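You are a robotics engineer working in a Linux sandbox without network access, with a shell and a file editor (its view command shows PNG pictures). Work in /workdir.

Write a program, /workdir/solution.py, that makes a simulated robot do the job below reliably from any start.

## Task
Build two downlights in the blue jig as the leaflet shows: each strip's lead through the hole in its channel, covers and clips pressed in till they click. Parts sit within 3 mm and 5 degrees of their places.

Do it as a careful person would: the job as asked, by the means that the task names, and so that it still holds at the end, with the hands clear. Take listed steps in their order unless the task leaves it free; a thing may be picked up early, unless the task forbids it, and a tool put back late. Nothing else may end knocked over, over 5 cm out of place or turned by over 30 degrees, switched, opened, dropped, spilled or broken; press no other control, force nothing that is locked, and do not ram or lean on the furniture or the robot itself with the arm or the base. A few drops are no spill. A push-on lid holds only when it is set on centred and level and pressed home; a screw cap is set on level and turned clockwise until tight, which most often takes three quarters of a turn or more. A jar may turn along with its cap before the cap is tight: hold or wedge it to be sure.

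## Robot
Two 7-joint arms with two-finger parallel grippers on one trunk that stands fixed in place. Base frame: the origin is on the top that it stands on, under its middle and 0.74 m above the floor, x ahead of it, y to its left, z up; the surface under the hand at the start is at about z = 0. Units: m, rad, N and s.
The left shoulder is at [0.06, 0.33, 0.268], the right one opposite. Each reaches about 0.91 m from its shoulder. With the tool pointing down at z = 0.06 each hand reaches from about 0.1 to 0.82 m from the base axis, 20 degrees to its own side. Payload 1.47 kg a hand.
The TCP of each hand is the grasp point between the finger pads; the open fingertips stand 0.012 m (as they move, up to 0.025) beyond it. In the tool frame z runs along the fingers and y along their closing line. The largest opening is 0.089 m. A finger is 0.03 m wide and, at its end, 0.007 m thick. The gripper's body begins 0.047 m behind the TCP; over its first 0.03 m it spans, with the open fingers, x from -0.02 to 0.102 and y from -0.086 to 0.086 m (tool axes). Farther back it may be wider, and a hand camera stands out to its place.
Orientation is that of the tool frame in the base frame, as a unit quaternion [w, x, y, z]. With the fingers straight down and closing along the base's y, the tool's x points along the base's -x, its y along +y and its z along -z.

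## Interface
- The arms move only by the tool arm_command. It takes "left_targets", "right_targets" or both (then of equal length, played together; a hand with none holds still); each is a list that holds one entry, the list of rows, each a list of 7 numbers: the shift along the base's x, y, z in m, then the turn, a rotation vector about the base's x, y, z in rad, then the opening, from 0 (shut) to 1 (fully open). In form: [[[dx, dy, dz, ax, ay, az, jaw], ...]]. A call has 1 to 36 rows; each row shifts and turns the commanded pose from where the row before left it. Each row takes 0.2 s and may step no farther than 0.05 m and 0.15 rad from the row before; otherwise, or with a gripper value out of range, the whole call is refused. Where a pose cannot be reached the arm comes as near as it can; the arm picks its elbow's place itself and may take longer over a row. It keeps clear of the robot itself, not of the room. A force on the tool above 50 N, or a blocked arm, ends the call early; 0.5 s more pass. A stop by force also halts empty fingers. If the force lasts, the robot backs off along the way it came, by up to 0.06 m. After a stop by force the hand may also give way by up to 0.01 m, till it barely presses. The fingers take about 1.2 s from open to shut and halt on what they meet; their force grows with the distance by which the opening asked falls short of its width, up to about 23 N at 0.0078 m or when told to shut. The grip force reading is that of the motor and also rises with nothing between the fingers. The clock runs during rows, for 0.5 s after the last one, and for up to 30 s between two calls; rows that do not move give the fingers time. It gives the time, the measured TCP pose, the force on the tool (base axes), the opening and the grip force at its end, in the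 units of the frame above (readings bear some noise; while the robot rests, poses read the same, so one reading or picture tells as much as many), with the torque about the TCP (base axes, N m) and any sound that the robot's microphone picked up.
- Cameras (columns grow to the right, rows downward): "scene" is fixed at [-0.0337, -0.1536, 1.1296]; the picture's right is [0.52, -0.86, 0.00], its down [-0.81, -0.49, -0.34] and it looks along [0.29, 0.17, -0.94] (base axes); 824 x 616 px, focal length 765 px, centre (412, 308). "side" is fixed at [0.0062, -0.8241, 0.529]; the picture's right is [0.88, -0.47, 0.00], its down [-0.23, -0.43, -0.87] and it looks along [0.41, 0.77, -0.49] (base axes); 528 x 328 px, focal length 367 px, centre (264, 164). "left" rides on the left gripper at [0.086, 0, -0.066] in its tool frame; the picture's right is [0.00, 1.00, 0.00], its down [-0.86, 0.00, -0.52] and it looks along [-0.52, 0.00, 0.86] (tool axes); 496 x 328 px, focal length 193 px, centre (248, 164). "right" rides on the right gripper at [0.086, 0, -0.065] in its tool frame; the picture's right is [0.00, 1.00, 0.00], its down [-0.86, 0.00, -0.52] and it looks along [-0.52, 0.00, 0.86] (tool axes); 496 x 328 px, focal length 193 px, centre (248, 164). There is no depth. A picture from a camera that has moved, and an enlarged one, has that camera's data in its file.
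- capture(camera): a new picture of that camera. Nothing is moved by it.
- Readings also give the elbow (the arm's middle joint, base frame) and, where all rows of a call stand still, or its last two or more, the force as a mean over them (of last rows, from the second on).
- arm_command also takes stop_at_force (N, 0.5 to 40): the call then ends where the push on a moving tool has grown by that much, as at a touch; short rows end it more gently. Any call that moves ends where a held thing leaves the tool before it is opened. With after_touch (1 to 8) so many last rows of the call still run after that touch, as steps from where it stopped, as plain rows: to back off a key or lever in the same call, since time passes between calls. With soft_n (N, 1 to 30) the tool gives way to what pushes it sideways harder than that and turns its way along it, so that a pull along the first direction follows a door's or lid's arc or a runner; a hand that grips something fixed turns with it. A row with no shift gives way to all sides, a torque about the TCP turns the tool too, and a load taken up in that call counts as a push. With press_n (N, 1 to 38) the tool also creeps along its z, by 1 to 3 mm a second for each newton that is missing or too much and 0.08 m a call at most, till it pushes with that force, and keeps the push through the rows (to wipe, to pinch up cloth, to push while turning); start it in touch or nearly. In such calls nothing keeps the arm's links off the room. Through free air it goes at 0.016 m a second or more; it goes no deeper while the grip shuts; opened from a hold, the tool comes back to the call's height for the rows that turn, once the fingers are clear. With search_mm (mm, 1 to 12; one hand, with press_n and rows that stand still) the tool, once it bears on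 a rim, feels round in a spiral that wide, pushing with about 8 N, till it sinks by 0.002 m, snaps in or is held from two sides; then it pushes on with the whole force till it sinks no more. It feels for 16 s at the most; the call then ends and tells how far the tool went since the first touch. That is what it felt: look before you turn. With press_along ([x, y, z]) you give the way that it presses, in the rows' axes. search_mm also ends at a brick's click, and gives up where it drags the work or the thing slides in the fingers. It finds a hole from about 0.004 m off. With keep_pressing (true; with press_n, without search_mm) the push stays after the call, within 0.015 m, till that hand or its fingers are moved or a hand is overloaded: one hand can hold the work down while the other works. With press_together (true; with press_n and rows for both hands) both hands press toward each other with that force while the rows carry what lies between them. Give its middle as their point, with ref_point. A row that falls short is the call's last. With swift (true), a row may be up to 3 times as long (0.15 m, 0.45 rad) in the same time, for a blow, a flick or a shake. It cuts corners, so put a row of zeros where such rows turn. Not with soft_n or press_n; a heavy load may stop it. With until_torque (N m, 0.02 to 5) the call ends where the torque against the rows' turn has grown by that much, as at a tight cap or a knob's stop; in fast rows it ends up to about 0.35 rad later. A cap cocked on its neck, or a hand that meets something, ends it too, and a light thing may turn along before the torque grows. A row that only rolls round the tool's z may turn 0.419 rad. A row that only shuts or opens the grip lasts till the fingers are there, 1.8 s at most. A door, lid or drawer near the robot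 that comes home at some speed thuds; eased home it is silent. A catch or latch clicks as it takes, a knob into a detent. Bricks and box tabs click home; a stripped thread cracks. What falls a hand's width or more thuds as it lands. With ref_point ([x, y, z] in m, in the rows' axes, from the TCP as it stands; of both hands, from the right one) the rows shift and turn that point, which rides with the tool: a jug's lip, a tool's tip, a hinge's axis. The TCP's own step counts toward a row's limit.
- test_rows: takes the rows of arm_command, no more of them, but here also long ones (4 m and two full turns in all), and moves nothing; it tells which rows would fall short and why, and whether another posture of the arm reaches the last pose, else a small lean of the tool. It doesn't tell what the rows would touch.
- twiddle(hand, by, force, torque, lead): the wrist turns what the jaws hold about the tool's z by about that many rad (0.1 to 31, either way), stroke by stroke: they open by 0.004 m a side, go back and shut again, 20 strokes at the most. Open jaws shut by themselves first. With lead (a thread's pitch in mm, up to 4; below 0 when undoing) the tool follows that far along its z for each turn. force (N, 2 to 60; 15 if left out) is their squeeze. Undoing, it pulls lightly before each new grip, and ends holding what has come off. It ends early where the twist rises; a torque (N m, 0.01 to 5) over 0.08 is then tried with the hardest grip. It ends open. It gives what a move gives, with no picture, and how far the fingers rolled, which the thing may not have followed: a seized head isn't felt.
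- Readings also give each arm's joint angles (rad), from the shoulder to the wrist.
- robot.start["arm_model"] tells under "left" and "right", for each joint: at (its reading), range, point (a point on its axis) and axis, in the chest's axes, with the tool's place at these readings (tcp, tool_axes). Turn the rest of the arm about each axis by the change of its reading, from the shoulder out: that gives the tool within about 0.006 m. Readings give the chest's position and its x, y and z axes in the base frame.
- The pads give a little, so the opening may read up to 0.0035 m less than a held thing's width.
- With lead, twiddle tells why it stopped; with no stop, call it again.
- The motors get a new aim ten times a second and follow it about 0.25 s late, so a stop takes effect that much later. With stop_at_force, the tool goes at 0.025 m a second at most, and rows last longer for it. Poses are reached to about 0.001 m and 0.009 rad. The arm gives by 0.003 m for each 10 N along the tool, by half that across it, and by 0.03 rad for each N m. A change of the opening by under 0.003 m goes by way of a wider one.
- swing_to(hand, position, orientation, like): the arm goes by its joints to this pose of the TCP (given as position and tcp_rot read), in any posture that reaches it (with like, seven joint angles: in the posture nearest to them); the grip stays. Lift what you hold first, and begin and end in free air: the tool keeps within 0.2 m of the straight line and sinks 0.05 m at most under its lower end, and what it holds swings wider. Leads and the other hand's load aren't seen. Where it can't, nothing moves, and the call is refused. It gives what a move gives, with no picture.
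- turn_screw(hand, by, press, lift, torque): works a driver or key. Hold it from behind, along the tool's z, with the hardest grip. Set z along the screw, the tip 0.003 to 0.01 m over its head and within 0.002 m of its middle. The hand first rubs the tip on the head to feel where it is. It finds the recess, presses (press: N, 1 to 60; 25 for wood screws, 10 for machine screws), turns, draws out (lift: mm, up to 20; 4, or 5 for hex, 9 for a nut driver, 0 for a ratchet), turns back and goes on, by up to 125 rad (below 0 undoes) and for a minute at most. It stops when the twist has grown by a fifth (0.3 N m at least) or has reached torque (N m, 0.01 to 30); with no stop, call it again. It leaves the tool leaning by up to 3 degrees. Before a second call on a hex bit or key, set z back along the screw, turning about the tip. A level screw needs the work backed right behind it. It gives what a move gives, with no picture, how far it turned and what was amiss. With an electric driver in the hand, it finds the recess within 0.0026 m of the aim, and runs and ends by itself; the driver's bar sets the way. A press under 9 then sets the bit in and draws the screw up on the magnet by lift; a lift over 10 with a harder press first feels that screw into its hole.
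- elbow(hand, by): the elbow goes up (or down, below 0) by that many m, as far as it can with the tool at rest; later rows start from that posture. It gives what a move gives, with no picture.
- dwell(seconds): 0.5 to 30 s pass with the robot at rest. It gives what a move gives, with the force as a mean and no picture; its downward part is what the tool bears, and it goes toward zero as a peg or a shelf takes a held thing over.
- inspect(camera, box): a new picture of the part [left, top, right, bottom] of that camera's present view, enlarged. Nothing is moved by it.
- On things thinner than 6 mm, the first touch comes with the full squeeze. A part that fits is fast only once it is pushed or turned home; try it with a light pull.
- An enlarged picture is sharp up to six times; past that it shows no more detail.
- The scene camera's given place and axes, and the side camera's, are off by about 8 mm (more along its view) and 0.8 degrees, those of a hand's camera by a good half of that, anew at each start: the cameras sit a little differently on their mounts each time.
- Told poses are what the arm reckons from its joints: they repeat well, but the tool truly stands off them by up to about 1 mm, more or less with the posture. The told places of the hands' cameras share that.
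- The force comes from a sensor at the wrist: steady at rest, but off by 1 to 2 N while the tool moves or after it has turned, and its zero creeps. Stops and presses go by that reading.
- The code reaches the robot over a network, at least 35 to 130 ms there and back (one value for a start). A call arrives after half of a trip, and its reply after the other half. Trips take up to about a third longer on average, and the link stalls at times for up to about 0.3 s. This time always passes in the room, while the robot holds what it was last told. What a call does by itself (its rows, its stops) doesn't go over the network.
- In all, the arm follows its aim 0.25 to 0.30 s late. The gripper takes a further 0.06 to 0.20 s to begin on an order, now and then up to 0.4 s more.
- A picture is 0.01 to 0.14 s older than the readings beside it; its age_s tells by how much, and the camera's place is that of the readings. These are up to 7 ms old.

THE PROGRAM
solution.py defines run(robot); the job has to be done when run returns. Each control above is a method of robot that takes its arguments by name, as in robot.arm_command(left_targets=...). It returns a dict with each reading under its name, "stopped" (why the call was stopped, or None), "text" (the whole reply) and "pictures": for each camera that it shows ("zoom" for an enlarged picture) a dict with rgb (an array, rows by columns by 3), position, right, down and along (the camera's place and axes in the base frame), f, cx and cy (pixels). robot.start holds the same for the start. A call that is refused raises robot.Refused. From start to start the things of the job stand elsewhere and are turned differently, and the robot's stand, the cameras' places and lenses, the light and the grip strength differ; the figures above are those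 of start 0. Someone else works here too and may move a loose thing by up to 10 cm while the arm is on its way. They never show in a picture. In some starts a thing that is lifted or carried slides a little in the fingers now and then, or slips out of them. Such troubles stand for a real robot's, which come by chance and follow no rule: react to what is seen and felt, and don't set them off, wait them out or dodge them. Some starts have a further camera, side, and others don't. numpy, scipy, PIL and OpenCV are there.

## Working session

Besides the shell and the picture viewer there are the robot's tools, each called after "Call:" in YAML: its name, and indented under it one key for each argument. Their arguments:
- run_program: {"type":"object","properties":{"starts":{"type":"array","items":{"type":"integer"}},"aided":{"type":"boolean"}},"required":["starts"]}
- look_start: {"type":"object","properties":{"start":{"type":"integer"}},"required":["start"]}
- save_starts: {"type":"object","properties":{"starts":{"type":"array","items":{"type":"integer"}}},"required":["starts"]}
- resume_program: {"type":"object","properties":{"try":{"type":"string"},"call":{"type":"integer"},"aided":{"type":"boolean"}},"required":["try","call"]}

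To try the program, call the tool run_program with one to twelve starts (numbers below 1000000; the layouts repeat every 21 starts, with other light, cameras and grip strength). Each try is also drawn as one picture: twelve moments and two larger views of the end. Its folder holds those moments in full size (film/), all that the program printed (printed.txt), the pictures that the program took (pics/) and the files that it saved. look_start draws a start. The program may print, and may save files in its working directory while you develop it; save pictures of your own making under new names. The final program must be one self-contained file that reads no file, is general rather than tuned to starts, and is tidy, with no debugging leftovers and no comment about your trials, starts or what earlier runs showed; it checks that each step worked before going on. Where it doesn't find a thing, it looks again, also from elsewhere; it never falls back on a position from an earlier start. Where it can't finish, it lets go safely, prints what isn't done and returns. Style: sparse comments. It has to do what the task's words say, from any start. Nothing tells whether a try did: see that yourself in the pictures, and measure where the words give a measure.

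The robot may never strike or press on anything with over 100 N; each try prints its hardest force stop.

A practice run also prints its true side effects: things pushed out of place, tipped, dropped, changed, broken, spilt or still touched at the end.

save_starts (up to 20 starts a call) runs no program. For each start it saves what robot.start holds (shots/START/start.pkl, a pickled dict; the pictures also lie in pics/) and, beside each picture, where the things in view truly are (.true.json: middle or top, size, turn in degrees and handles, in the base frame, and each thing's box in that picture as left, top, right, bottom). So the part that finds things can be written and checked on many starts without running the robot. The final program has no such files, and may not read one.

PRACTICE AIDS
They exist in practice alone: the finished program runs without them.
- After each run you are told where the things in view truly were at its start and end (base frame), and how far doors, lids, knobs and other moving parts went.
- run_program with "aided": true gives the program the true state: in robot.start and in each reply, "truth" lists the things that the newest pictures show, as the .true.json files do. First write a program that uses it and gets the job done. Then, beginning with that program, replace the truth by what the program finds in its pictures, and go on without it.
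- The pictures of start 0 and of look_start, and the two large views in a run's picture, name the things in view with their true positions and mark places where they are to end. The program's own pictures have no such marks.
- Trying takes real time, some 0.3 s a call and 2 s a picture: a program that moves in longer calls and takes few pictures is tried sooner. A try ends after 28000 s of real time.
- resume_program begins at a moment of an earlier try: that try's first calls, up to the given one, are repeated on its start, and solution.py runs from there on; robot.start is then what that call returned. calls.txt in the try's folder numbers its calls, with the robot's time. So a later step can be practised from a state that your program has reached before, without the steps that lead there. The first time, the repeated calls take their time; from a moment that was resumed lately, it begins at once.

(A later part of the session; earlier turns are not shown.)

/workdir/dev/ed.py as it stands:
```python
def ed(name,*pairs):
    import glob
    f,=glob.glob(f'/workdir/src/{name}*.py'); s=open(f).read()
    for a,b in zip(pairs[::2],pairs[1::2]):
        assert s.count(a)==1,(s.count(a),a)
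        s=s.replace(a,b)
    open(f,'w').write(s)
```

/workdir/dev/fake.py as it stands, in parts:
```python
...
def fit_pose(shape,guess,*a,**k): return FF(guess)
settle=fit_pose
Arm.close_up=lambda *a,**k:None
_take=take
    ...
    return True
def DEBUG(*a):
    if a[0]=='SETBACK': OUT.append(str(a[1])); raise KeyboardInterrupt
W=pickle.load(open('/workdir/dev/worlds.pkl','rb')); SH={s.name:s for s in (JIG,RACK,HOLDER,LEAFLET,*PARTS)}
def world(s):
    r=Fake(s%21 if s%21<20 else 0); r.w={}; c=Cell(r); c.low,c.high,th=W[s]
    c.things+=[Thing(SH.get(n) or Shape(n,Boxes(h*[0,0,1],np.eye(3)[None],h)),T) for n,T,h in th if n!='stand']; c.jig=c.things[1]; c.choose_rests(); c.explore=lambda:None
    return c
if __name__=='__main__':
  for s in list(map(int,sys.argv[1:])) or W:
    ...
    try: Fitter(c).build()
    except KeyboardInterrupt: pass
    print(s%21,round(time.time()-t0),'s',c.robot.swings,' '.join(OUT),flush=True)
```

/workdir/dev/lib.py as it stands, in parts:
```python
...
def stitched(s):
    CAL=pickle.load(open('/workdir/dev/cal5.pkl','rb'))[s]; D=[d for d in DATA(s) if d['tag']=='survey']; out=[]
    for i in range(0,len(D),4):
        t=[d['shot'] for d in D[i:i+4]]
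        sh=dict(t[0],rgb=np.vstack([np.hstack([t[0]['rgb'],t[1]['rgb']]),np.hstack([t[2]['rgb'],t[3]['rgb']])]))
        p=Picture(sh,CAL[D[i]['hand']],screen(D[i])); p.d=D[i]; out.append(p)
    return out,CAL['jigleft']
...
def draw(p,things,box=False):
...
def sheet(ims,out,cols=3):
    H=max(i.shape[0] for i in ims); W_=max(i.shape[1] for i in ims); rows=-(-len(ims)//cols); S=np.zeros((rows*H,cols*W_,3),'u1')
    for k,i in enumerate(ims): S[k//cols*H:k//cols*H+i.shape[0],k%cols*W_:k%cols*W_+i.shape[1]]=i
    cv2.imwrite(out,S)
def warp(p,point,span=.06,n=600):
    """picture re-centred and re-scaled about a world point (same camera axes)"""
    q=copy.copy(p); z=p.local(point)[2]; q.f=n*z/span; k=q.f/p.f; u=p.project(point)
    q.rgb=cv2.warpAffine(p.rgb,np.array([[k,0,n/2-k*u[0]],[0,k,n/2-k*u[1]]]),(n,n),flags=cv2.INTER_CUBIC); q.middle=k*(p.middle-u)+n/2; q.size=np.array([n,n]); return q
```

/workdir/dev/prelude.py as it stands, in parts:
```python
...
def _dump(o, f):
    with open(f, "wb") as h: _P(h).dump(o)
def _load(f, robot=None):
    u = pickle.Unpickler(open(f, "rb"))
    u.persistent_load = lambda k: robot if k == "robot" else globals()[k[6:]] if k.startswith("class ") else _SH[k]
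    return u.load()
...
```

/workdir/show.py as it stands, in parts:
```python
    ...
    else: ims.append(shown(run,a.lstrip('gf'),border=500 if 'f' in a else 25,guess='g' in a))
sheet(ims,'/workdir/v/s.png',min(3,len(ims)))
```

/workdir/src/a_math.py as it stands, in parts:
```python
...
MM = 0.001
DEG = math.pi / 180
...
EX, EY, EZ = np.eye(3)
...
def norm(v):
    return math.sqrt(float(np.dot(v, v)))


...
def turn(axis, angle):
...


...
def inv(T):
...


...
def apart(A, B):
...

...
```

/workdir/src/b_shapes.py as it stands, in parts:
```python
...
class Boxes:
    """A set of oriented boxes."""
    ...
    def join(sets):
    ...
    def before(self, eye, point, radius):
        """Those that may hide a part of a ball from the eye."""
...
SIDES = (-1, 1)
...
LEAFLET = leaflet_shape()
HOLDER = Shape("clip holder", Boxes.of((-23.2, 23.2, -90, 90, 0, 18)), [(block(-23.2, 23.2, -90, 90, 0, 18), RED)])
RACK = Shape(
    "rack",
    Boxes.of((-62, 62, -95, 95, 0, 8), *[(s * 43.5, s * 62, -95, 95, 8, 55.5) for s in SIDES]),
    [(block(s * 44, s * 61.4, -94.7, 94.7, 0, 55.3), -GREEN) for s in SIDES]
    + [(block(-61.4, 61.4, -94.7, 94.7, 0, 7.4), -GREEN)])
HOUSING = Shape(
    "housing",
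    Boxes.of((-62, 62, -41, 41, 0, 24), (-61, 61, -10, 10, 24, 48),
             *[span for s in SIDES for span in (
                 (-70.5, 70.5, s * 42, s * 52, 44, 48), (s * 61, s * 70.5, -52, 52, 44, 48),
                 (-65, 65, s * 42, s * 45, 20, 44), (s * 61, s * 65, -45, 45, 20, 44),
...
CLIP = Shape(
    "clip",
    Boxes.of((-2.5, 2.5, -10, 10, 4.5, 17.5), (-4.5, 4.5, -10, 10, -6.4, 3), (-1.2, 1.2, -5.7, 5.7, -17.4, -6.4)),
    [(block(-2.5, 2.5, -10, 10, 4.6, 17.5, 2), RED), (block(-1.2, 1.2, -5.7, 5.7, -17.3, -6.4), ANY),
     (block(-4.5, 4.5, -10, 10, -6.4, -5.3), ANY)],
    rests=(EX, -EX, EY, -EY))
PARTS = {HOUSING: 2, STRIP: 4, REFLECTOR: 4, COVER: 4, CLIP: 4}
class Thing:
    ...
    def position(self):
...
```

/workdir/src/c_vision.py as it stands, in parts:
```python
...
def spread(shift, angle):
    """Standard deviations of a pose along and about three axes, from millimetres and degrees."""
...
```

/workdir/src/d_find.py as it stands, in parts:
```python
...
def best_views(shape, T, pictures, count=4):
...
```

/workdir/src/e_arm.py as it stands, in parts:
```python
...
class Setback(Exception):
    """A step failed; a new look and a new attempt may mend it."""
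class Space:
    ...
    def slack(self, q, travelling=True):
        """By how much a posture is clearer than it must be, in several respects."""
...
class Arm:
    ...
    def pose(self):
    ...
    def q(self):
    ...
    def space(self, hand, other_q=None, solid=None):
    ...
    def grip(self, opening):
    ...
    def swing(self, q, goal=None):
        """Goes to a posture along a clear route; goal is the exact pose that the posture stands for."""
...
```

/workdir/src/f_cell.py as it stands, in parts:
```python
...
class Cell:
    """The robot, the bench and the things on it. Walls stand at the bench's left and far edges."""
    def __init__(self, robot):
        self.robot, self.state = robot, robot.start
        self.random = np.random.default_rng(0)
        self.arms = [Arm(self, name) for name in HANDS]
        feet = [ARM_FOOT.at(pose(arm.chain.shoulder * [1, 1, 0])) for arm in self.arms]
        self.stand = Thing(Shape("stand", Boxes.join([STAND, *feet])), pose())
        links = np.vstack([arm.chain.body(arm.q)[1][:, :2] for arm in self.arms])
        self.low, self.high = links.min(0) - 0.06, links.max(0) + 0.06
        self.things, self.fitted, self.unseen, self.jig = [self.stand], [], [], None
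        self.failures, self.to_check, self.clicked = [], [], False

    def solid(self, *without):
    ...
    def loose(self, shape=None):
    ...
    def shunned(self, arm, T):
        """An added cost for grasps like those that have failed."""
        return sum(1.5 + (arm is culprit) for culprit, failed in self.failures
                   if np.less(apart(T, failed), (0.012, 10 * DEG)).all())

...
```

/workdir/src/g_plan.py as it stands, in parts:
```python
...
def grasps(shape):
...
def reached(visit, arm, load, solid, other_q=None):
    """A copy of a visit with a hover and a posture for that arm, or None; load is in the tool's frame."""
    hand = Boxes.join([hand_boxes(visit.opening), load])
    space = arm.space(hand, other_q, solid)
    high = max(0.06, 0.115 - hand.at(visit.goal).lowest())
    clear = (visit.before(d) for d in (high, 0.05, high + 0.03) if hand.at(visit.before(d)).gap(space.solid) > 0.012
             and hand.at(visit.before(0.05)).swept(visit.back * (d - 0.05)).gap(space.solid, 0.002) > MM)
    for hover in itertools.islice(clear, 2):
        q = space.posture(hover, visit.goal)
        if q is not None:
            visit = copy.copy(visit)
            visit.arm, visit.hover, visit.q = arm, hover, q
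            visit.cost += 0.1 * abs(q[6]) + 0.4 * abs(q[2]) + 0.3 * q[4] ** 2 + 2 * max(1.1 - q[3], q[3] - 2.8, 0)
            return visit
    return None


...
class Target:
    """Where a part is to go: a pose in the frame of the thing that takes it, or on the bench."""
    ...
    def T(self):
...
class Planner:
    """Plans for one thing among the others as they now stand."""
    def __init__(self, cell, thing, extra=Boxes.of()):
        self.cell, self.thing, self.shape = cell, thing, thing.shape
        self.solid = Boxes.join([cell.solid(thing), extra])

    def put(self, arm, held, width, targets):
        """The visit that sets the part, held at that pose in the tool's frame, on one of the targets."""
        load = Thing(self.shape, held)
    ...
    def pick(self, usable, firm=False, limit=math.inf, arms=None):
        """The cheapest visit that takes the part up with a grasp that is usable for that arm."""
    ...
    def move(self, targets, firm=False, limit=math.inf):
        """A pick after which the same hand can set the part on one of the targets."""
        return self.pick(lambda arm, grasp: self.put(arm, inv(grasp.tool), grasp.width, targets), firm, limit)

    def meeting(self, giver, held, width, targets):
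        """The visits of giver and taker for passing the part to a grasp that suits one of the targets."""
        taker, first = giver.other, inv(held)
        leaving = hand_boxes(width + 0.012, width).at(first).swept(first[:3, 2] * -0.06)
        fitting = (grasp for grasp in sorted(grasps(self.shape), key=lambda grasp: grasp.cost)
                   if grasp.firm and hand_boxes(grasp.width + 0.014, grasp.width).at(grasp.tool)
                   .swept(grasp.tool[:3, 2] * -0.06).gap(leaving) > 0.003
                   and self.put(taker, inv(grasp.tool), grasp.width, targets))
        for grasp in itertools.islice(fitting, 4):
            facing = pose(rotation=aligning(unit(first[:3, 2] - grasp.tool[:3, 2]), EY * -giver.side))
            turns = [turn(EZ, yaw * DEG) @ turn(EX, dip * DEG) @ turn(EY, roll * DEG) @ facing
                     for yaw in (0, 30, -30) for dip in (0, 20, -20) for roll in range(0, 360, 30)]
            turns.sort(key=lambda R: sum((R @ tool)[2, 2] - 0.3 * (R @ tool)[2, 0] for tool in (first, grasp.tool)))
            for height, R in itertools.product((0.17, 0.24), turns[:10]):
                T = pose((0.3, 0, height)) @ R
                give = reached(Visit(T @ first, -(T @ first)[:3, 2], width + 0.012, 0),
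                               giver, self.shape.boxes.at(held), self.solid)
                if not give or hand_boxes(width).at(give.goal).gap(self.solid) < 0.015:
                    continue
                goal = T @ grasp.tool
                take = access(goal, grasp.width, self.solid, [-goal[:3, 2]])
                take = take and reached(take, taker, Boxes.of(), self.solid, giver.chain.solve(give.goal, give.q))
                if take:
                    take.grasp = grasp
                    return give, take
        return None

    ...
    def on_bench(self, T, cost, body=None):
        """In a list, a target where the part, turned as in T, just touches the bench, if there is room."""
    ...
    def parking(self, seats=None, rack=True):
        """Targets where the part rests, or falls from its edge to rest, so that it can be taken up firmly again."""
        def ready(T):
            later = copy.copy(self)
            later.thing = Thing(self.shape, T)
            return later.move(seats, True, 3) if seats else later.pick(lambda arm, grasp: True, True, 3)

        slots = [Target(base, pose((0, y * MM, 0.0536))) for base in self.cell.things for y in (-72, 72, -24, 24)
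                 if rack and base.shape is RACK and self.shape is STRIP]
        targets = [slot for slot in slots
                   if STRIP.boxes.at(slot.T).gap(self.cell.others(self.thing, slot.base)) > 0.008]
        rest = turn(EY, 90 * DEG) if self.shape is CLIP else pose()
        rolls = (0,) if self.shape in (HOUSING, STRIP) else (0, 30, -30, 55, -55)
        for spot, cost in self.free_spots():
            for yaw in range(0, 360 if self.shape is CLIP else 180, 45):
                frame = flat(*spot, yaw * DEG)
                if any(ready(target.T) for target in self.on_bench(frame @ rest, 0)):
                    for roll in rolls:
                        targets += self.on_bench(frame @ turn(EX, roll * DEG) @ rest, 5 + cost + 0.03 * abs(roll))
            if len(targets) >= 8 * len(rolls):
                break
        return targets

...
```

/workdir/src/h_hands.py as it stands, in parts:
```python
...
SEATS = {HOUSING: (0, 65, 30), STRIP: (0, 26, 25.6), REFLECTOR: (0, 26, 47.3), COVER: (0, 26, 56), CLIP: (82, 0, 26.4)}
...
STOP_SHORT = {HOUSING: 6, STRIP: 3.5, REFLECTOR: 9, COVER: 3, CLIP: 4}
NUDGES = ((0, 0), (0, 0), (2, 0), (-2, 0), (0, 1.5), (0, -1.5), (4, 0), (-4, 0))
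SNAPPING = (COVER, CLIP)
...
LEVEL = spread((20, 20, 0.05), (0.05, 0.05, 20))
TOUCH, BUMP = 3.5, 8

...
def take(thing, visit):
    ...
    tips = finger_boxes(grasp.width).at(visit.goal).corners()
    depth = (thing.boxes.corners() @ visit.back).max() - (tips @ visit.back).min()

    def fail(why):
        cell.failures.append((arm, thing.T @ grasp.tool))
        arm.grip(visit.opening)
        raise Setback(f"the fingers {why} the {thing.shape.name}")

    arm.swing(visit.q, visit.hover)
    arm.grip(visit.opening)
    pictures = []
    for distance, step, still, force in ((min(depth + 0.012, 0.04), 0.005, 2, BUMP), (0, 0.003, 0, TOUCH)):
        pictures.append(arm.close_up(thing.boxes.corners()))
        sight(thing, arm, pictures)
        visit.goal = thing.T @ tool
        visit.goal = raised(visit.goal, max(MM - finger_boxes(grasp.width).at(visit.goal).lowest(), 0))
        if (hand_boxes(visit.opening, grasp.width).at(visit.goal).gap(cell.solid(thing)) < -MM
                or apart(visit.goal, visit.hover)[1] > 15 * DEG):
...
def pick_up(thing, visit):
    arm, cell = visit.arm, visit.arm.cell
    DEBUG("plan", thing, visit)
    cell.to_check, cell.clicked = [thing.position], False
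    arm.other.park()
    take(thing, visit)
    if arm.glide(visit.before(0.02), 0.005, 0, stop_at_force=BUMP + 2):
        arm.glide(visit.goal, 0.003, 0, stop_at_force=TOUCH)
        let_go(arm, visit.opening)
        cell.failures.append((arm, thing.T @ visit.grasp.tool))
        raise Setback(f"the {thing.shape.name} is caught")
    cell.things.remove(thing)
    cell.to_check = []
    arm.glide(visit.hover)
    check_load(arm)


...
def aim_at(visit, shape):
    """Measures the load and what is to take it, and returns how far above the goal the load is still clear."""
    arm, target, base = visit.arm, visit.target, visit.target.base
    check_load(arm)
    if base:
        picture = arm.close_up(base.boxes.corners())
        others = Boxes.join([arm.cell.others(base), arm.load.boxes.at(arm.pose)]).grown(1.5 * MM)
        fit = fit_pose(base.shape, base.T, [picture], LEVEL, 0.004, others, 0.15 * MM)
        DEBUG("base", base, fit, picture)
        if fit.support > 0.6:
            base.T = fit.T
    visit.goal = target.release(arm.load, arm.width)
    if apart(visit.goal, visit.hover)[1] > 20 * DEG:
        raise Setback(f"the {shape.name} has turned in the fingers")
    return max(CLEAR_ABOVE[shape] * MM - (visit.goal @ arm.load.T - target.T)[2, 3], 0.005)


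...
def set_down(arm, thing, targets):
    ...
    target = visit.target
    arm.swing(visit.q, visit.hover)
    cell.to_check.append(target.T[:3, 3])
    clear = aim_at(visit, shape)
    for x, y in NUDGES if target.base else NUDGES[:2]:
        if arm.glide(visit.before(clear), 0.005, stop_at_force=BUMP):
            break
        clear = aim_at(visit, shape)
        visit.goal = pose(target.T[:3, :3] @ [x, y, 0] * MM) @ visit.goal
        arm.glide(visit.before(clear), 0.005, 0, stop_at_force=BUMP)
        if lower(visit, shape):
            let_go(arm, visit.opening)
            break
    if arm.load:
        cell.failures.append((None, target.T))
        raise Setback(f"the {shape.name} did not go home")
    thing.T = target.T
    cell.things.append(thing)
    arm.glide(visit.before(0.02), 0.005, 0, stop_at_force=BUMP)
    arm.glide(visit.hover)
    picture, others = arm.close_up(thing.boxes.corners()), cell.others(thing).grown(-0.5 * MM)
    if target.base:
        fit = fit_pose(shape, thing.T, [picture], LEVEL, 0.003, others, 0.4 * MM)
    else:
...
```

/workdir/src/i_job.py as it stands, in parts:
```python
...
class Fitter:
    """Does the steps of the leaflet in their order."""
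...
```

```bash
cd /workdir
python3 - <<'E'
exec(open('/workdir/dev/ed.py').read())
ed('g_',"""            visit.cost += 0.1 * abs(q[6]) + 0.4 * abs(q[2]) + 0.3 * q[4] ** 2 + 2 * max(1.1 - q[3], q[3] - 2.8, 0)
""","""            visit.cost += 0.1 * abs(q[6]) + 0.4 * abs(q[2]) + 0.3 * q[4] ** 2 + 2 * max(1.1 - q[3], q[3] - 2.8, 0)
            visit.cost += 15 * np.maximum(0.015 - space.slack(q), 0).sum()
""",
"""        self.solid = Boxes.join([cell.solid(thing), extra])
""","""        self.solid = Boxes.join([cell.solid(thing), extra])
        self.suits = functools.lru_cache(None)(
            lambda arm, grasp, *targets: self.put(arm, inv(grasp.tool), grasp.width, targets))
""",
"""        return self.pick(lambda arm, grasp: self.put(arm, inv(grasp.tool), grasp.width, targets), firm, limit)""",
"""        return self.pick(lambda arm, grasp: self.suits(arm, grasp, *targets), firm, limit)""",
"""                   and self.put(taker, inv(grasp.tool), grasp.width, targets))""","""                   and self.suits(taker, grasp, *targets))""",
"""                if any(ready(target.T) for target in self.on_bench(frame @ rest, 0)):
                    for roll in rolls:
                        targets += self.on_bench(frame @ turn(EX, roll * DEG) @ rest, 5 + cost + 0.03 * abs(roll))
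""","""                for later in filter(None, (ready(target.T) for target in self.on_bench(frame @ rest, 0))):
                    for roll in rolls:
                        targets += self.on_bench(frame @ turn(EX, roll * DEG) @ rest,
                                                 5 + cost + later.cost + 0.03 * abs(roll))
""")
ed('h_',"""        cell.failures.append((arm, thing.T @ grasp.tool))
        arm.grip(visit.opening)
        raise Setback(f"the fingers {why} the {thing.shape.name}")

    arm.swing""","""        arm.grip(visit.opening)
        raise Setback(f"the fingers {why} the {thing.shape.name}")

    cell.tried.append((arm, thing.T @ grasp.tool))
    arm.swing""",
"""        cell.failures.append((arm, thing.T @ visit.grasp.tool))
""","",
"""    arm.swing(visit.q, visit.hover)
    cell.to_check.append(target.T[:3, 3])""","""    cell.tried.append((None, target.T))
    arm.swing(visit.q, visit.hover)
    cell.to_check.append(target.T[:3, 3])""",
"""        cell.failures.append((None, target.T))
""","",
"""fit_pose(base.shape, base.T, [picture], LEVEL, 0.004""","""fit_pose(base.shape, base.T, [picture], UPRIGHT if shape is CLIP else LEVEL, 0.004""",
"""TOUCH, BUMP""","""UPRIGHT = spread(20, (0.05, 0.05, 20))
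TOUCH, BUMP""",
"""NUDGES = ((0, 0), (0, 0), (2, 0), (-2, 0), (0, 1.5), (0, -1.5), (4, 0), (-4, 0))""",
"""NUDGES = ((0, 0), (-1.5, 0), (1.5, 0), (0, 1.5), (0, -1.5), (-3, 0), (3, 0), (-4.5, 0), (4.5, 0))""",
"""pose(target.T[:3, :3] @ [x, y, 0] * MM) @ visit.goal""","""pose(cell.jig.T[:3, :3] @ [x, y, 0] * MM) @ visit.goal""")
ed('f_',"self.failures, self.to_check","self.tried, self.to_check",
'''"""An added cost for grasps like those that have failed."""
        return sum(1.5 + (arm is culprit) for culprit, failed in self.failures
                   if np.less(apart(T, failed), (0.012, 10 * DEG)).all())''',
'''"""An added cost for a grasp or a target like one that has been tried before."""
        return sum(1.5 + (arm is by) for by, before in self.tried
                   if norm((T - before)[:3, 3]) < 0.012 and apart(T, before)[1] < 10 * DEG)''')
s=open('/workdir/dev/fake.py').read()
s=s.replace("Arm.close_up=","Cell.look_round=Cell.look_everywhere=lambda *a:OUT.append('LOOK')\nArm.close_up=")
s=s.replace("if a[0]=='SETBACK': OUT","if a[0]=='checkpoint': CK[0]=a[0]\n    if a[0]=='SETBACK': OUT").replace("def DEBUG(*a):","CK=[None]\nclass Logged: pass\ndef DEBUG(*a):")
s=s.replace("    except KeyboardInterrupt: pass","    except KeyboardInterrupt: del c.explore; Logged=Fake; _dump(CK[0],f'/tmp/fail{s}.pkl')")
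open('/workdir/dev/fake.py','w').write(s)
E
(timeout 550 python3 dev/fake.py 21 23 25 26 27 28 > /tmp/f1.txt 2>&1 &  timeout 550 python3 dev/fake.py 30 32 33 36 37 38 > /tmp/f2.txt 2>&1; wait); cat /tmp/f1.txt /tmp/f2.txt | cut -c1-420 | tail -40
```

```text
0 82 s 76 stR0.0>aside stL4.0w2 stR0.7>aside clR1.2>aside clL2.0w20>aside hoL0.1 hoL0.5 stR0.0 stL0.0 stL0.2 stL3.1w15>aside stL0.0 reL0.1 reR0.1 reR0.3 reR2.1 coL0.1 coR0.1 coR0.1 coR2.9 clR0.4 clR0.7 clL1.1w20>aside clL0.6 no clip can be taken
2 101 s 70 stL0.0>aside clL2.3w20>aside hoL0.0 hoR0.1 stL0.0 stL0.0 stL0.1 stL0.1 reR0.1 reR0.1 reR0.4 reL0.8 coR0.0 coR0.0 coR0.1 coR2.4 clL0.4 clR3.1w20>aside clR0.7 clR1.1w20>aside clR0.4 no clip can be taken
4 86 s 58 stR0.0>aside hoL0.0 hoL0.1 stL0.0 stL0.0 stL0.1 stL0.8 reL0.0 reL0.1 reL1.4 reR2.1 coR0.0 coR0.1 coR0.1 coR2.5 clR4.6w35>aside clR0.4 clL3.5w20>aside clR0.5 clL1.2w20>aside clL0.4 no clip can be taken
5 61 s 74 stL0.1>aside clL9.8w35>aside hoL0.1 hoL0.6 stL0.0 stL0.0 stL0.0 stL4.0w7 stR0.9 reL0.1 reL0.1 reR0.4 reL2.4 coR0.0 coR0.0 coR0.1 coL0.1 clL0.4 clR1.1w20>aside clR0.3 clL2.0w20>aside clL0.3 clL1.3w20>aside clL0.4
6 72 s 64 stR0.0>aside clL4.9w20>aside hoL0.1 hoL0.3 stL0.0 stL0.0 stR0.0 stL2.6 reL0.9 reR1.3 reR1.3 reR1.7 coL0.0 coR0.0 coR0.0 coR0.1 clR0.6 clR1.2w20>aside clL0.5 clR4.8w20>aside clR0.4 clR3.2w9 LOOK LOOK no clip can be taken
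7 6 s 18 clL2.3>aside stL4.1w7 LOOK LOOK hoL0.1 hoL0.1 stL0.0 stL0.0 stL0.1 LOOK no strip can be taken
9 70 s 70 stL0.0>aside clR1.8w20>aside hoL0.1 hoL0.5 stL0.0 stL0.1 stL1.2 stL4.0w7 stR0.9 reL0.1 reR0.1 reL0.7 reR1.6 coR0.0 coR0.1 coR0.1 coR1.5 clR0.3 clL1.1 clL1.5w20>aside clL0.9 clL2.0w20 LOOK LOOK no clip can be taken
11 14 s 46 stL0.2>aside stL3.5w2 stR0.6>aside hoL0.2 hoL0.9 stL0.0 stL0.0 stL0.9 stL1.1 reR0.0 reL0.1 reR0.3 reR1.3 coR0.0 coR0.0 coR0.0 coR0.0 clL1.7 the left arm found no way
   ROW FAIL [-0.5389 -0.9709  0.0826  2.9142  0.0737  1.1977 -1.4363]
12 4 s 9 stR0.1>aside stR0.1>aside clR4.6w35>aside hoL0.4 the fingers did not get to the housing
15 55 s 74 stR0.1>aside stL5.8w2 stR0.4>aside clR2.4>aside hoL0.0 hoL0.2 stR0.0 stL0.1 stL0.1 stR1.1 reL0.1 reR0.1 reR1.7 reR1.8 coR0.0 coR0.1 coR0.1 coR0.2 clR0.3 clL1.3 clR1.1w20>aside clR0.3 clL1.8w20>aside clL0.4
16 71 s 55 hoL0.0 hoL0.6 stL0.1 stL0.8 stL1.2 stL2.5w2 stR0.9 reL0.1 reR1.5 reR1.9 reR2.7 coR0.0 coR0.0 coR0.1 coR0.1 clL0.3 clR3.5 clR1.1w20>aside clL0.5 no clip can be taken
17 79 s 64 clR10.0w35>aside clR1.8w20>aside hoR0.1 hoL1.7 stL0.0 stL0.0 stL0.1 stR2.6w2 stL0.6 reR0.1 reR0.7 reR1.3 reR1.9 coR0.0 coR0.0 coR0.0 coR0.2 clR0.3 clR1.1w20>aside clR0.4 clR1.9w20>aside clR0.5 no clip can be taken
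```

```bash
cd /workdir && cat > /tmp/r2.py <<'E'
exec(open('/workdir/dev/fake.py').read().split("if __name__")[0])
for s in map(int,sys.argv[1:]):
    f=_load(f'/tmp/fail{s}.pkl'); c=f.cell
    print('==',s%21,'jig',c.jig.position, [(t.shape.name,t.position[:2]) for t in c.things if t.shape in (LEAFLET,HOLDER,RACK)])
    for th in c.loose(CLIP):
        P=Planner(c,th); v=P.pick(lambda a,g:True)
        print(th.position, 'z',th.T[:3,2],'x',th.T[:3,0], 'pick',v and (v.cost,v.grasp.width))
        for seat in f.open_seats[CLIP]:
            print('  seat',seat.T[:3,3],[sum(P.suits(a,g,seat) is not None for g in grasps(CLIP) if g.firm) for a in c.arms], sum(g.firm for g in grasps(CLIP)))
E
python3 /tmp/r2.py 21 23 25 27 30 37 38 | cut -c1-250
```

```text
Traceback (most recent call last):
  File "/tmp/r2.py", line 3, in <module>
    f=_load(f'/tmp/fail{s}.pkl'); c=f.cell
                                    ^^^^^^
AttributeError: 'str' object has no attribute 'cell'
```

```bash
cd /workdir && sed -i "s/CK\[0\]=a\[0\]/CK[0]=a[1]/" dev/fake.py && python3 - <<'E'
s=open('/workdir/dev/fake.py').read()
s=s.replace("if __name__=='__main__':","""def built(s):
    c=world(s); f=Fitter(c)
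    for shape in PARTS:
        bases=[c.jig] if shape is HOUSING else [t for t in c.fitted if t.shape is HOUSING]
        f.open_seats[shape]=seats=[Target(b,pose(np.array(SEATS[shape])*[k,k,1]*MM)) for b in bases for k in SIDES]
        if shape is not CLIP:
            for t in c.loose(shape): t.T=seats.pop().T; c.fitted.append(t)
    return f
if __name__=='__main__':""")
open('/workdir/dev/fake.py','w').write(s)
E
cat > /tmp/r2.py <<'E'
exec(open('/workdir/dev/fake.py').read().split("if __name__")[0])
for s in map(int,sys.argv[1:]):
    f=built(s); c=f.cell
    print('==',s%21,'jig',c.jig.position, [(t.shape.name,t.position[:2]) for t in c.things if t.shape in (LEAFLET,HOLDER,RACK)])
    th=c.loose(CLIP)[0]; c.things=[t for t in c.things if t.shape is not CLIP]
    P=Planner(c,th)
    for seat in f.open_seats[CLIP]:
        print('  seat',seat.T[:3,3],[sum(P.suits(a,g,seat) is not None for g in grasps(CLIP) if g.firm) for a in c.arms], sum(g.firm for g in grasps(CLIP)))
        if s==21: print('     ',sorted({(round(math.degrees(math.acos(-g.tool[2,2]))),int(np.sign(g.tool[2,0]))) for a in c.arms for g in grasps(CLIP) if g.firm and P.suits(a,g,seat)}))
E
python3 /tmp/r2.py 21 23 25 37 | cut -c1-250
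```

```text
== 0 jig [0.2787 0.1194 0.    ] [('rack', array([0.4378, 0.4254])), ('clip holder', array([0.4234, 0.1195])), ('leaflet', array([0.4782, 0.0691]))]
  seat [0.1968 0.1845 0.0564] [66, 0] 100
      [(0, 0), (15, -1), (15, 1), (21, -1), (21, 1), (28, -1), (28, 1), (30, 1), (35, 1), (42, 1)]
  seat [0.3608 0.1843 0.0564] [64, 58] 100
      [(0, 0), (15, -1), (15, 1), (21, -1), (21, 1), (28, -1), (28, 1), (30, 1), (35, 1), (42, 1)]
  seat [0.1967 0.0545 0.0564] [38, 38] 100
      [(0, 0), (15, -1), (15, 1), (21, 1), (28, 1), (30, 1)]
  seat [0.3607 0.0543 0.0564] [64, 64] 100
      [(0, 0), (15, -1), (15, 1), (21, -1), (21, 1), (28, -1), (28, 1), (30, 1), (35, 1), (42, 1)]
== 2 jig [0.3288 0.0208 0.    ] [('rack', array([0.4882, 0.3086])), ('clip holder', array([0.4734, 0.0209])), ('leaflet', array([ 0.533 , -0.0698]))]
  seat [0.2468 0.0858 0.0564] [78, 78] 100
  seat [0.4108 0.0859 0.0564] [64, 64] 100
  seat [ 0.2469 -0.0442  0.0564] [44, 44] 100
  seat [ 0.4109 -0.0441  0.0564] [66, 66] 100
== 4 jig [0.3313 0.1698 0.    ] [('rack', array([0.4912, 0.4579])), ('clip holder', array([0.4764, 0.1696])), ('leaflet', array([0.538, 0.087]))]
  seat [0.2493 0.2348 0.0564] [38, 6] 100
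  seat [0.4133 0.2348 0.0564] [68, 22] 100
  seat [0.2493 0.1048 0.0564] [78, 78] 100
  seat [0.4133 0.1048 0.0564] [68, 68] 100
== 16 jig [0.3299 0.0686 0.    ] [('rack', array([0.5201, 0.3587])), ('clip holder', array([0.4751, 0.0691])), ('leaflet', array([0.544, 0.009]))]
  seat [0.2479 0.1336 0.0564] [78, 22] 100
  seat [0.4119 0.1337 0.0564] [72, 66] 100
  seat [0.248  0.0036 0.0564] [44, 44] 100
  seat [0.412  0.0037 0.0564] [72, 72] 100
```

```bash
cd /workdir && cat > /tmp/r2.py <<'E'
exec(open('/workdir/dev/fake.py').read().split("if __name__")[0])
ims=[]
for s in map(int,sys.argv[1:]):
    f=built(s); c=f.cell
    print('==',s%21,'jig',c.jig.position[:2], [(t.shape.name,t.position[:2]) for t in c.things if t.shape in (LEAFLET,HOLDER,RACK)])
    for th in c.loose(CLIP):
        P=Planner(c,th); v=P.pick(lambda a,g:True)
        print('   ',th.position, 'z',th.T[:3,2].round(2),'x',th.T[:3,0].round(2), 'pick',v and (round(v.cost,1),v.grasp.width))
        if not v or v.cost>3.5:
            p=best_views(CLIP,th.T,stitched(s)[0])[0]
            im=draw(warp(p,th.position,.2,400),[t for t in c.things if t.shape in (LEAFLET,CLIP)],True); cv2.putText(im,f'{s%21} {v and round(v.cost,1)}',(3,20),0,.7,(0,0,255),2); ims.append(im)
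sheet(ims,'/workdir/v/s.png',4)
E
python3 /tmp/r2.py 21 23 25 26 27 28 30 32 33 36 37 38 | cut -c1-200
```

```text
== 0 jig [0.2787 0.1194] [('rack', array([0.4378, 0.4254])), ('clip holder', array([0.4234, 0.1195])), ('leaflet', array([0.4782, 0.0691]))]
    [0.3766 0.0535 0.0086] z [ 0.93  0.19 -0.3 ] x [-0.3  -0.03 -0.95] pick None
    [ 0.2744 -0.0862  0.0045] z [ 0.36  0.93 -0.  ] x [ 0. -0. -1.] pick (1.1, 0.02)
    [0.3695 0.0122 0.0112] z [-0.58  0.65  0.48] x [-0.68 -0.07 -0.73] pick None
    [ 0.1093 -0.0143  0.0045] z [0.87 0.5  0.  ] x [ 0. -0. -1.] pick None
== 2 jig [0.3288 0.0208] [('rack', array([0.4882, 0.3086])), ('clip holder', array([0.4734, 0.0209])), ('leaflet', array([ 0.533 , -0.0698]))]
    [0.4342 0.1595 0.0045] z [-0.81  0.58 -0.  ] x [ 0. -0. -1.] pick (3.1, 0.02)
    [ 0.4319 -0.0588  0.0045] z [-1.    0.02 -0.  ] x [ 0. -0. -1.] pick None
    [0.4202 0.0627 0.0102] z [ 0.33 -0.93 -0.17] x [0.59 0.07 0.8 ] pick None
    [ 0.3078 -0.2048  0.0045] z [ 0.99  0.12 -0.  ] x [-0. -0. -1.] pick (0.4, 0.02)
== 4 jig [0.3313 0.1698] [('rack', array([0.4912, 0.4579])), ('clip holder', array([0.4764, 0.1696])), ('leaflet', array([0.538, 0.087]))]
    [0.4921 0.0647 0.0045] z [ 0.99 -0.1  -0.  ] x [-0. -0. -1.] pick (4.6, 0.035)
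    [0.5158 0.1629 0.0045] z [-0.16  0.99  0.  ] x [-0.  0. -1.] pick None
    [0.4203 0.2613 0.0139] z [ 0.76 -0.1  -0.65] x [-0.65  0.04 -0.76] pick (3.5, 0.02)
    [0.6264 0.47   0.0045] z [ 0.74 -0.68  0.  ] x [0. 0. 1.] pick (1.2, 0.02)
== 5 jig [0.3313 0.1696] [('rack', array([0.4877, 0.4448])), ('clip holder', array([0.4762, 0.1694])), ('leaflet', array([0.546, 0.11 ]))]
    [0.466  0.0258 0.0045] z [0.99 0.1  0.  ] x [ 0.  0. -1.] pick (1.1, 0.02)
    [0.5168 0.1917 0.0058] z [-1.    0.01  0.  ] x [-0.   -0.06 -1.  ] pick (2.0, 0.02)
    [0.2399 0.2421 0.0104] z [-0.01  1.    0.05] x [-0.78 -0.04  0.62] pick (15.2, 0.035)
    [0.1231 0.102  0.0045] z [ 0.08  1.   -0.  ] x [-0.  0.  1.] pick (1.3, 0.02)
== 6 jig [0.2798 0.0679] [('rack', array([0.4631, 0.3598])), ('clip holder', array([0.4246, 0.0688])), ('leaflet', array([0.494, 0.01 ]))]
    [0.4327 0.2048 0.0045] z [-0.96  0.29 -0.  ] x [-0. -0.  1.] pick (1.2, 0.02)
    [ 0.4074 -0.0408  0.0045] z [-1.   -0.08  0.  ] x [ 0. -0.  1.] pick (4.8, 0.02)
    [ 0.3689 -0.0053  0.0143] z [ 0.75 -0.39 -0.53] x [0.58 0.01 0.82] pick (7.9, 0.02)
    [0.4681 0.1223 0.01  ] z [0.06 1.   0.  ] x [-1.    0.06  0.  ] pick (3.2, 0.009000000000000001)
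== 7 jig [0.3307 0.0205] [('rack', array([0.493 , 0.3677])), ('clip holder', array([0.483 , 0.0799])), ('leaflet', array([ 0.544, -0.039]))]
    [ 0.4267 -0.045   0.0097] z [-0.43 -0.89  0.16] x [ 0.45 -0.06  0.89] pick None
    [ 0.437  -0.1774  0.0045] z [-0.96  0.28  0.  ] x [ 0. -0.  1.] pick (1.1, 0.02)
    [ 0.4089 -0.2399  0.0045] z [ 0.42 -0.91 -0.  ] x [-0. -0.  1.] pick (0.4, 0.02)
    [0.1446 0.1291 0.0045] z [-0.86 -0.5   0.  ] x [-0. -0. -1.] pick (1.9, 0.02)
== 9 jig [0.2791 0.1196] [('rack', array([0.4397, 0.3963])), ('clip holder', array([0.4239, 0.1191])), ('leaflet', array([0.494, 0.059]))]
    [ 0.4172 -0.0082  0.0045] z [ 0.99 -0.17  0.  ] x [-0.  0.  1.] pick (1.5, 0.02)
    [0.2003 0.1103 0.0145] z [ 1.    0.09 -0.  ] x [0. 0. 1.] pick None
    [ 0.3414 -0.0132  0.014 ] z [ 0.35 -0.79 -0.5 ] x [ 0.03  0.55 -0.84] pick (2.0, 0.02)
    [0.1407 0.392  0.0045] z [-0.1  1.  -0. ] x [-0. -0. -1.] pick (1.1, 0.02)
== 11 jig [0.3312 0.0707] [('rack', array([0.4907, 0.3584])), ('clip holder', array([0.4756, 0.0703])), ('leaflet', array([0.544, 0.011]))]
    [0.4795 0.2078 0.0045] z [0.29 0.96 0.  ] x [ 0.  0. -1.] pick (1.2, 0.02)
    [ 0.3005 -0.1082  0.0045] z [-0.99 -0.17 -0.  ] x [-0.  0.  1.] pick (1.3, 0.02)
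    [0.2052 0.1514 0.0045] z [ 0.92 -0.4   0.  ] x [ 0. -0. -1.] pick (1.6, 0.02)
    [0.2344 0.0159 0.008 ] z [-0.92  0.23 -0.32] x [ 0.31 -0.05 -0.95] pick (2.1, 0.02)
== 12 jig [ 0.331  -0.0314] [('rack', array([0.483 , 0.2817])), ('clip holder', array([ 0.5022, -0.0333])), ('leaflet', array([ 0.546, -0.082]))]
    [ 0.4645 -0.1617  0.0045] z [-0.95 -0.31 -0.  ] x [ 0. -0. -1.] pick (1.0, 0.02)
    [ 0.229  -0.0897  0.0045] z [ 0.03  1.   -0.  ] x [-0. -0. -1.] pick (4.8, 0.035)
    [ 0.3577 -0.1872  0.0045] z [0.1 1.  0. ] x [-0. -0.  1.] pick (1.3, 0.02)
    [0.6101 0.159  0.0045] z [ 0.98 -0.2   0.  ] x [-0. -0. -1.] pick None
== 15 jig [0.3298 0.1199] [('rack', array([0.4997, 0.4137])), ('clip holder', array([0.4746, 0.1202])), ('leaflet', array([0.5469, 0.0403]))]
    [ 0.2402 -0.0696  0.0045] z [ 0.91  0.41 -0.  ] x [-0. -0. -1.] pick (1.1, 0.02)
    [ 0.3904 -0.0217  0.01  ] z [-0.71  0.67  0.22] x [-0.13 -0.44  0.89] pick (3.0, 0.02)
    [ 0.2993 -0.1765  0.0045] z [-0.97  0.24 -0.  ] x [ 0.  0. -1.] pick (1.1, 0.02)
    [0.1657 0.1487 0.0045] z [-0.7   0.71  0.  ] x [-0. -0.  1.] pick (1.8, 0.02)
== 16 jig [0.3299 0.0686] [('rack', array([0.5201, 0.3587])), ('clip holder', array([0.4751, 0.0691])), ('leaflet', array([0.544, 0.009]))]
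    [ 0.4331 -0.0119  0.0045] z [-0.41 -0.91  0.  ] x [0. 0. 1.] pick None
    [0.204  0.0018 0.0045] z [-0.13 -0.99  0.  ] x [ 0. -0. -1.] pick (3.5, 0.02)
    [ 0.5014 -0.3497  0.0045] z [-0.76  0.65  0.  ] x [-0.  0. -1.] pick (0.3, 0.02)
    [0.4543 0.2148 0.0045] z [-0.02  1.    0.  ] x [ 0.  0. -1.] pick (1.1, 0.02)
== 17 jig [ 0.2801 -0.0291] [('rack', array([0.4396, 0.2532])), ('clip holder', array([ 0.4249, -0.0292])), ('leaflet', array([ 0.488, -0.115]))]
    [0.2941 0.1008 0.0145] z [ 0.92  0.39 -0.  ] x [-0. -0. -1.] pick (9.6, 0.035)
    [ 0.1923 -0.0224  0.015 ] z [-0.46  0.74 -0.49] x [-0.71  0.03  0.7 ] pick None
    [0.1512 0.1005 0.0045] z [-0.74 -0.68 -0.  ] x [ 0.  0. -1.] pick (1.1, 0.02)
    [0.0917 0.0033 0.0045] z [-0.13  0.99  0.  ] x [ 0. -0.  1.] pick None
```

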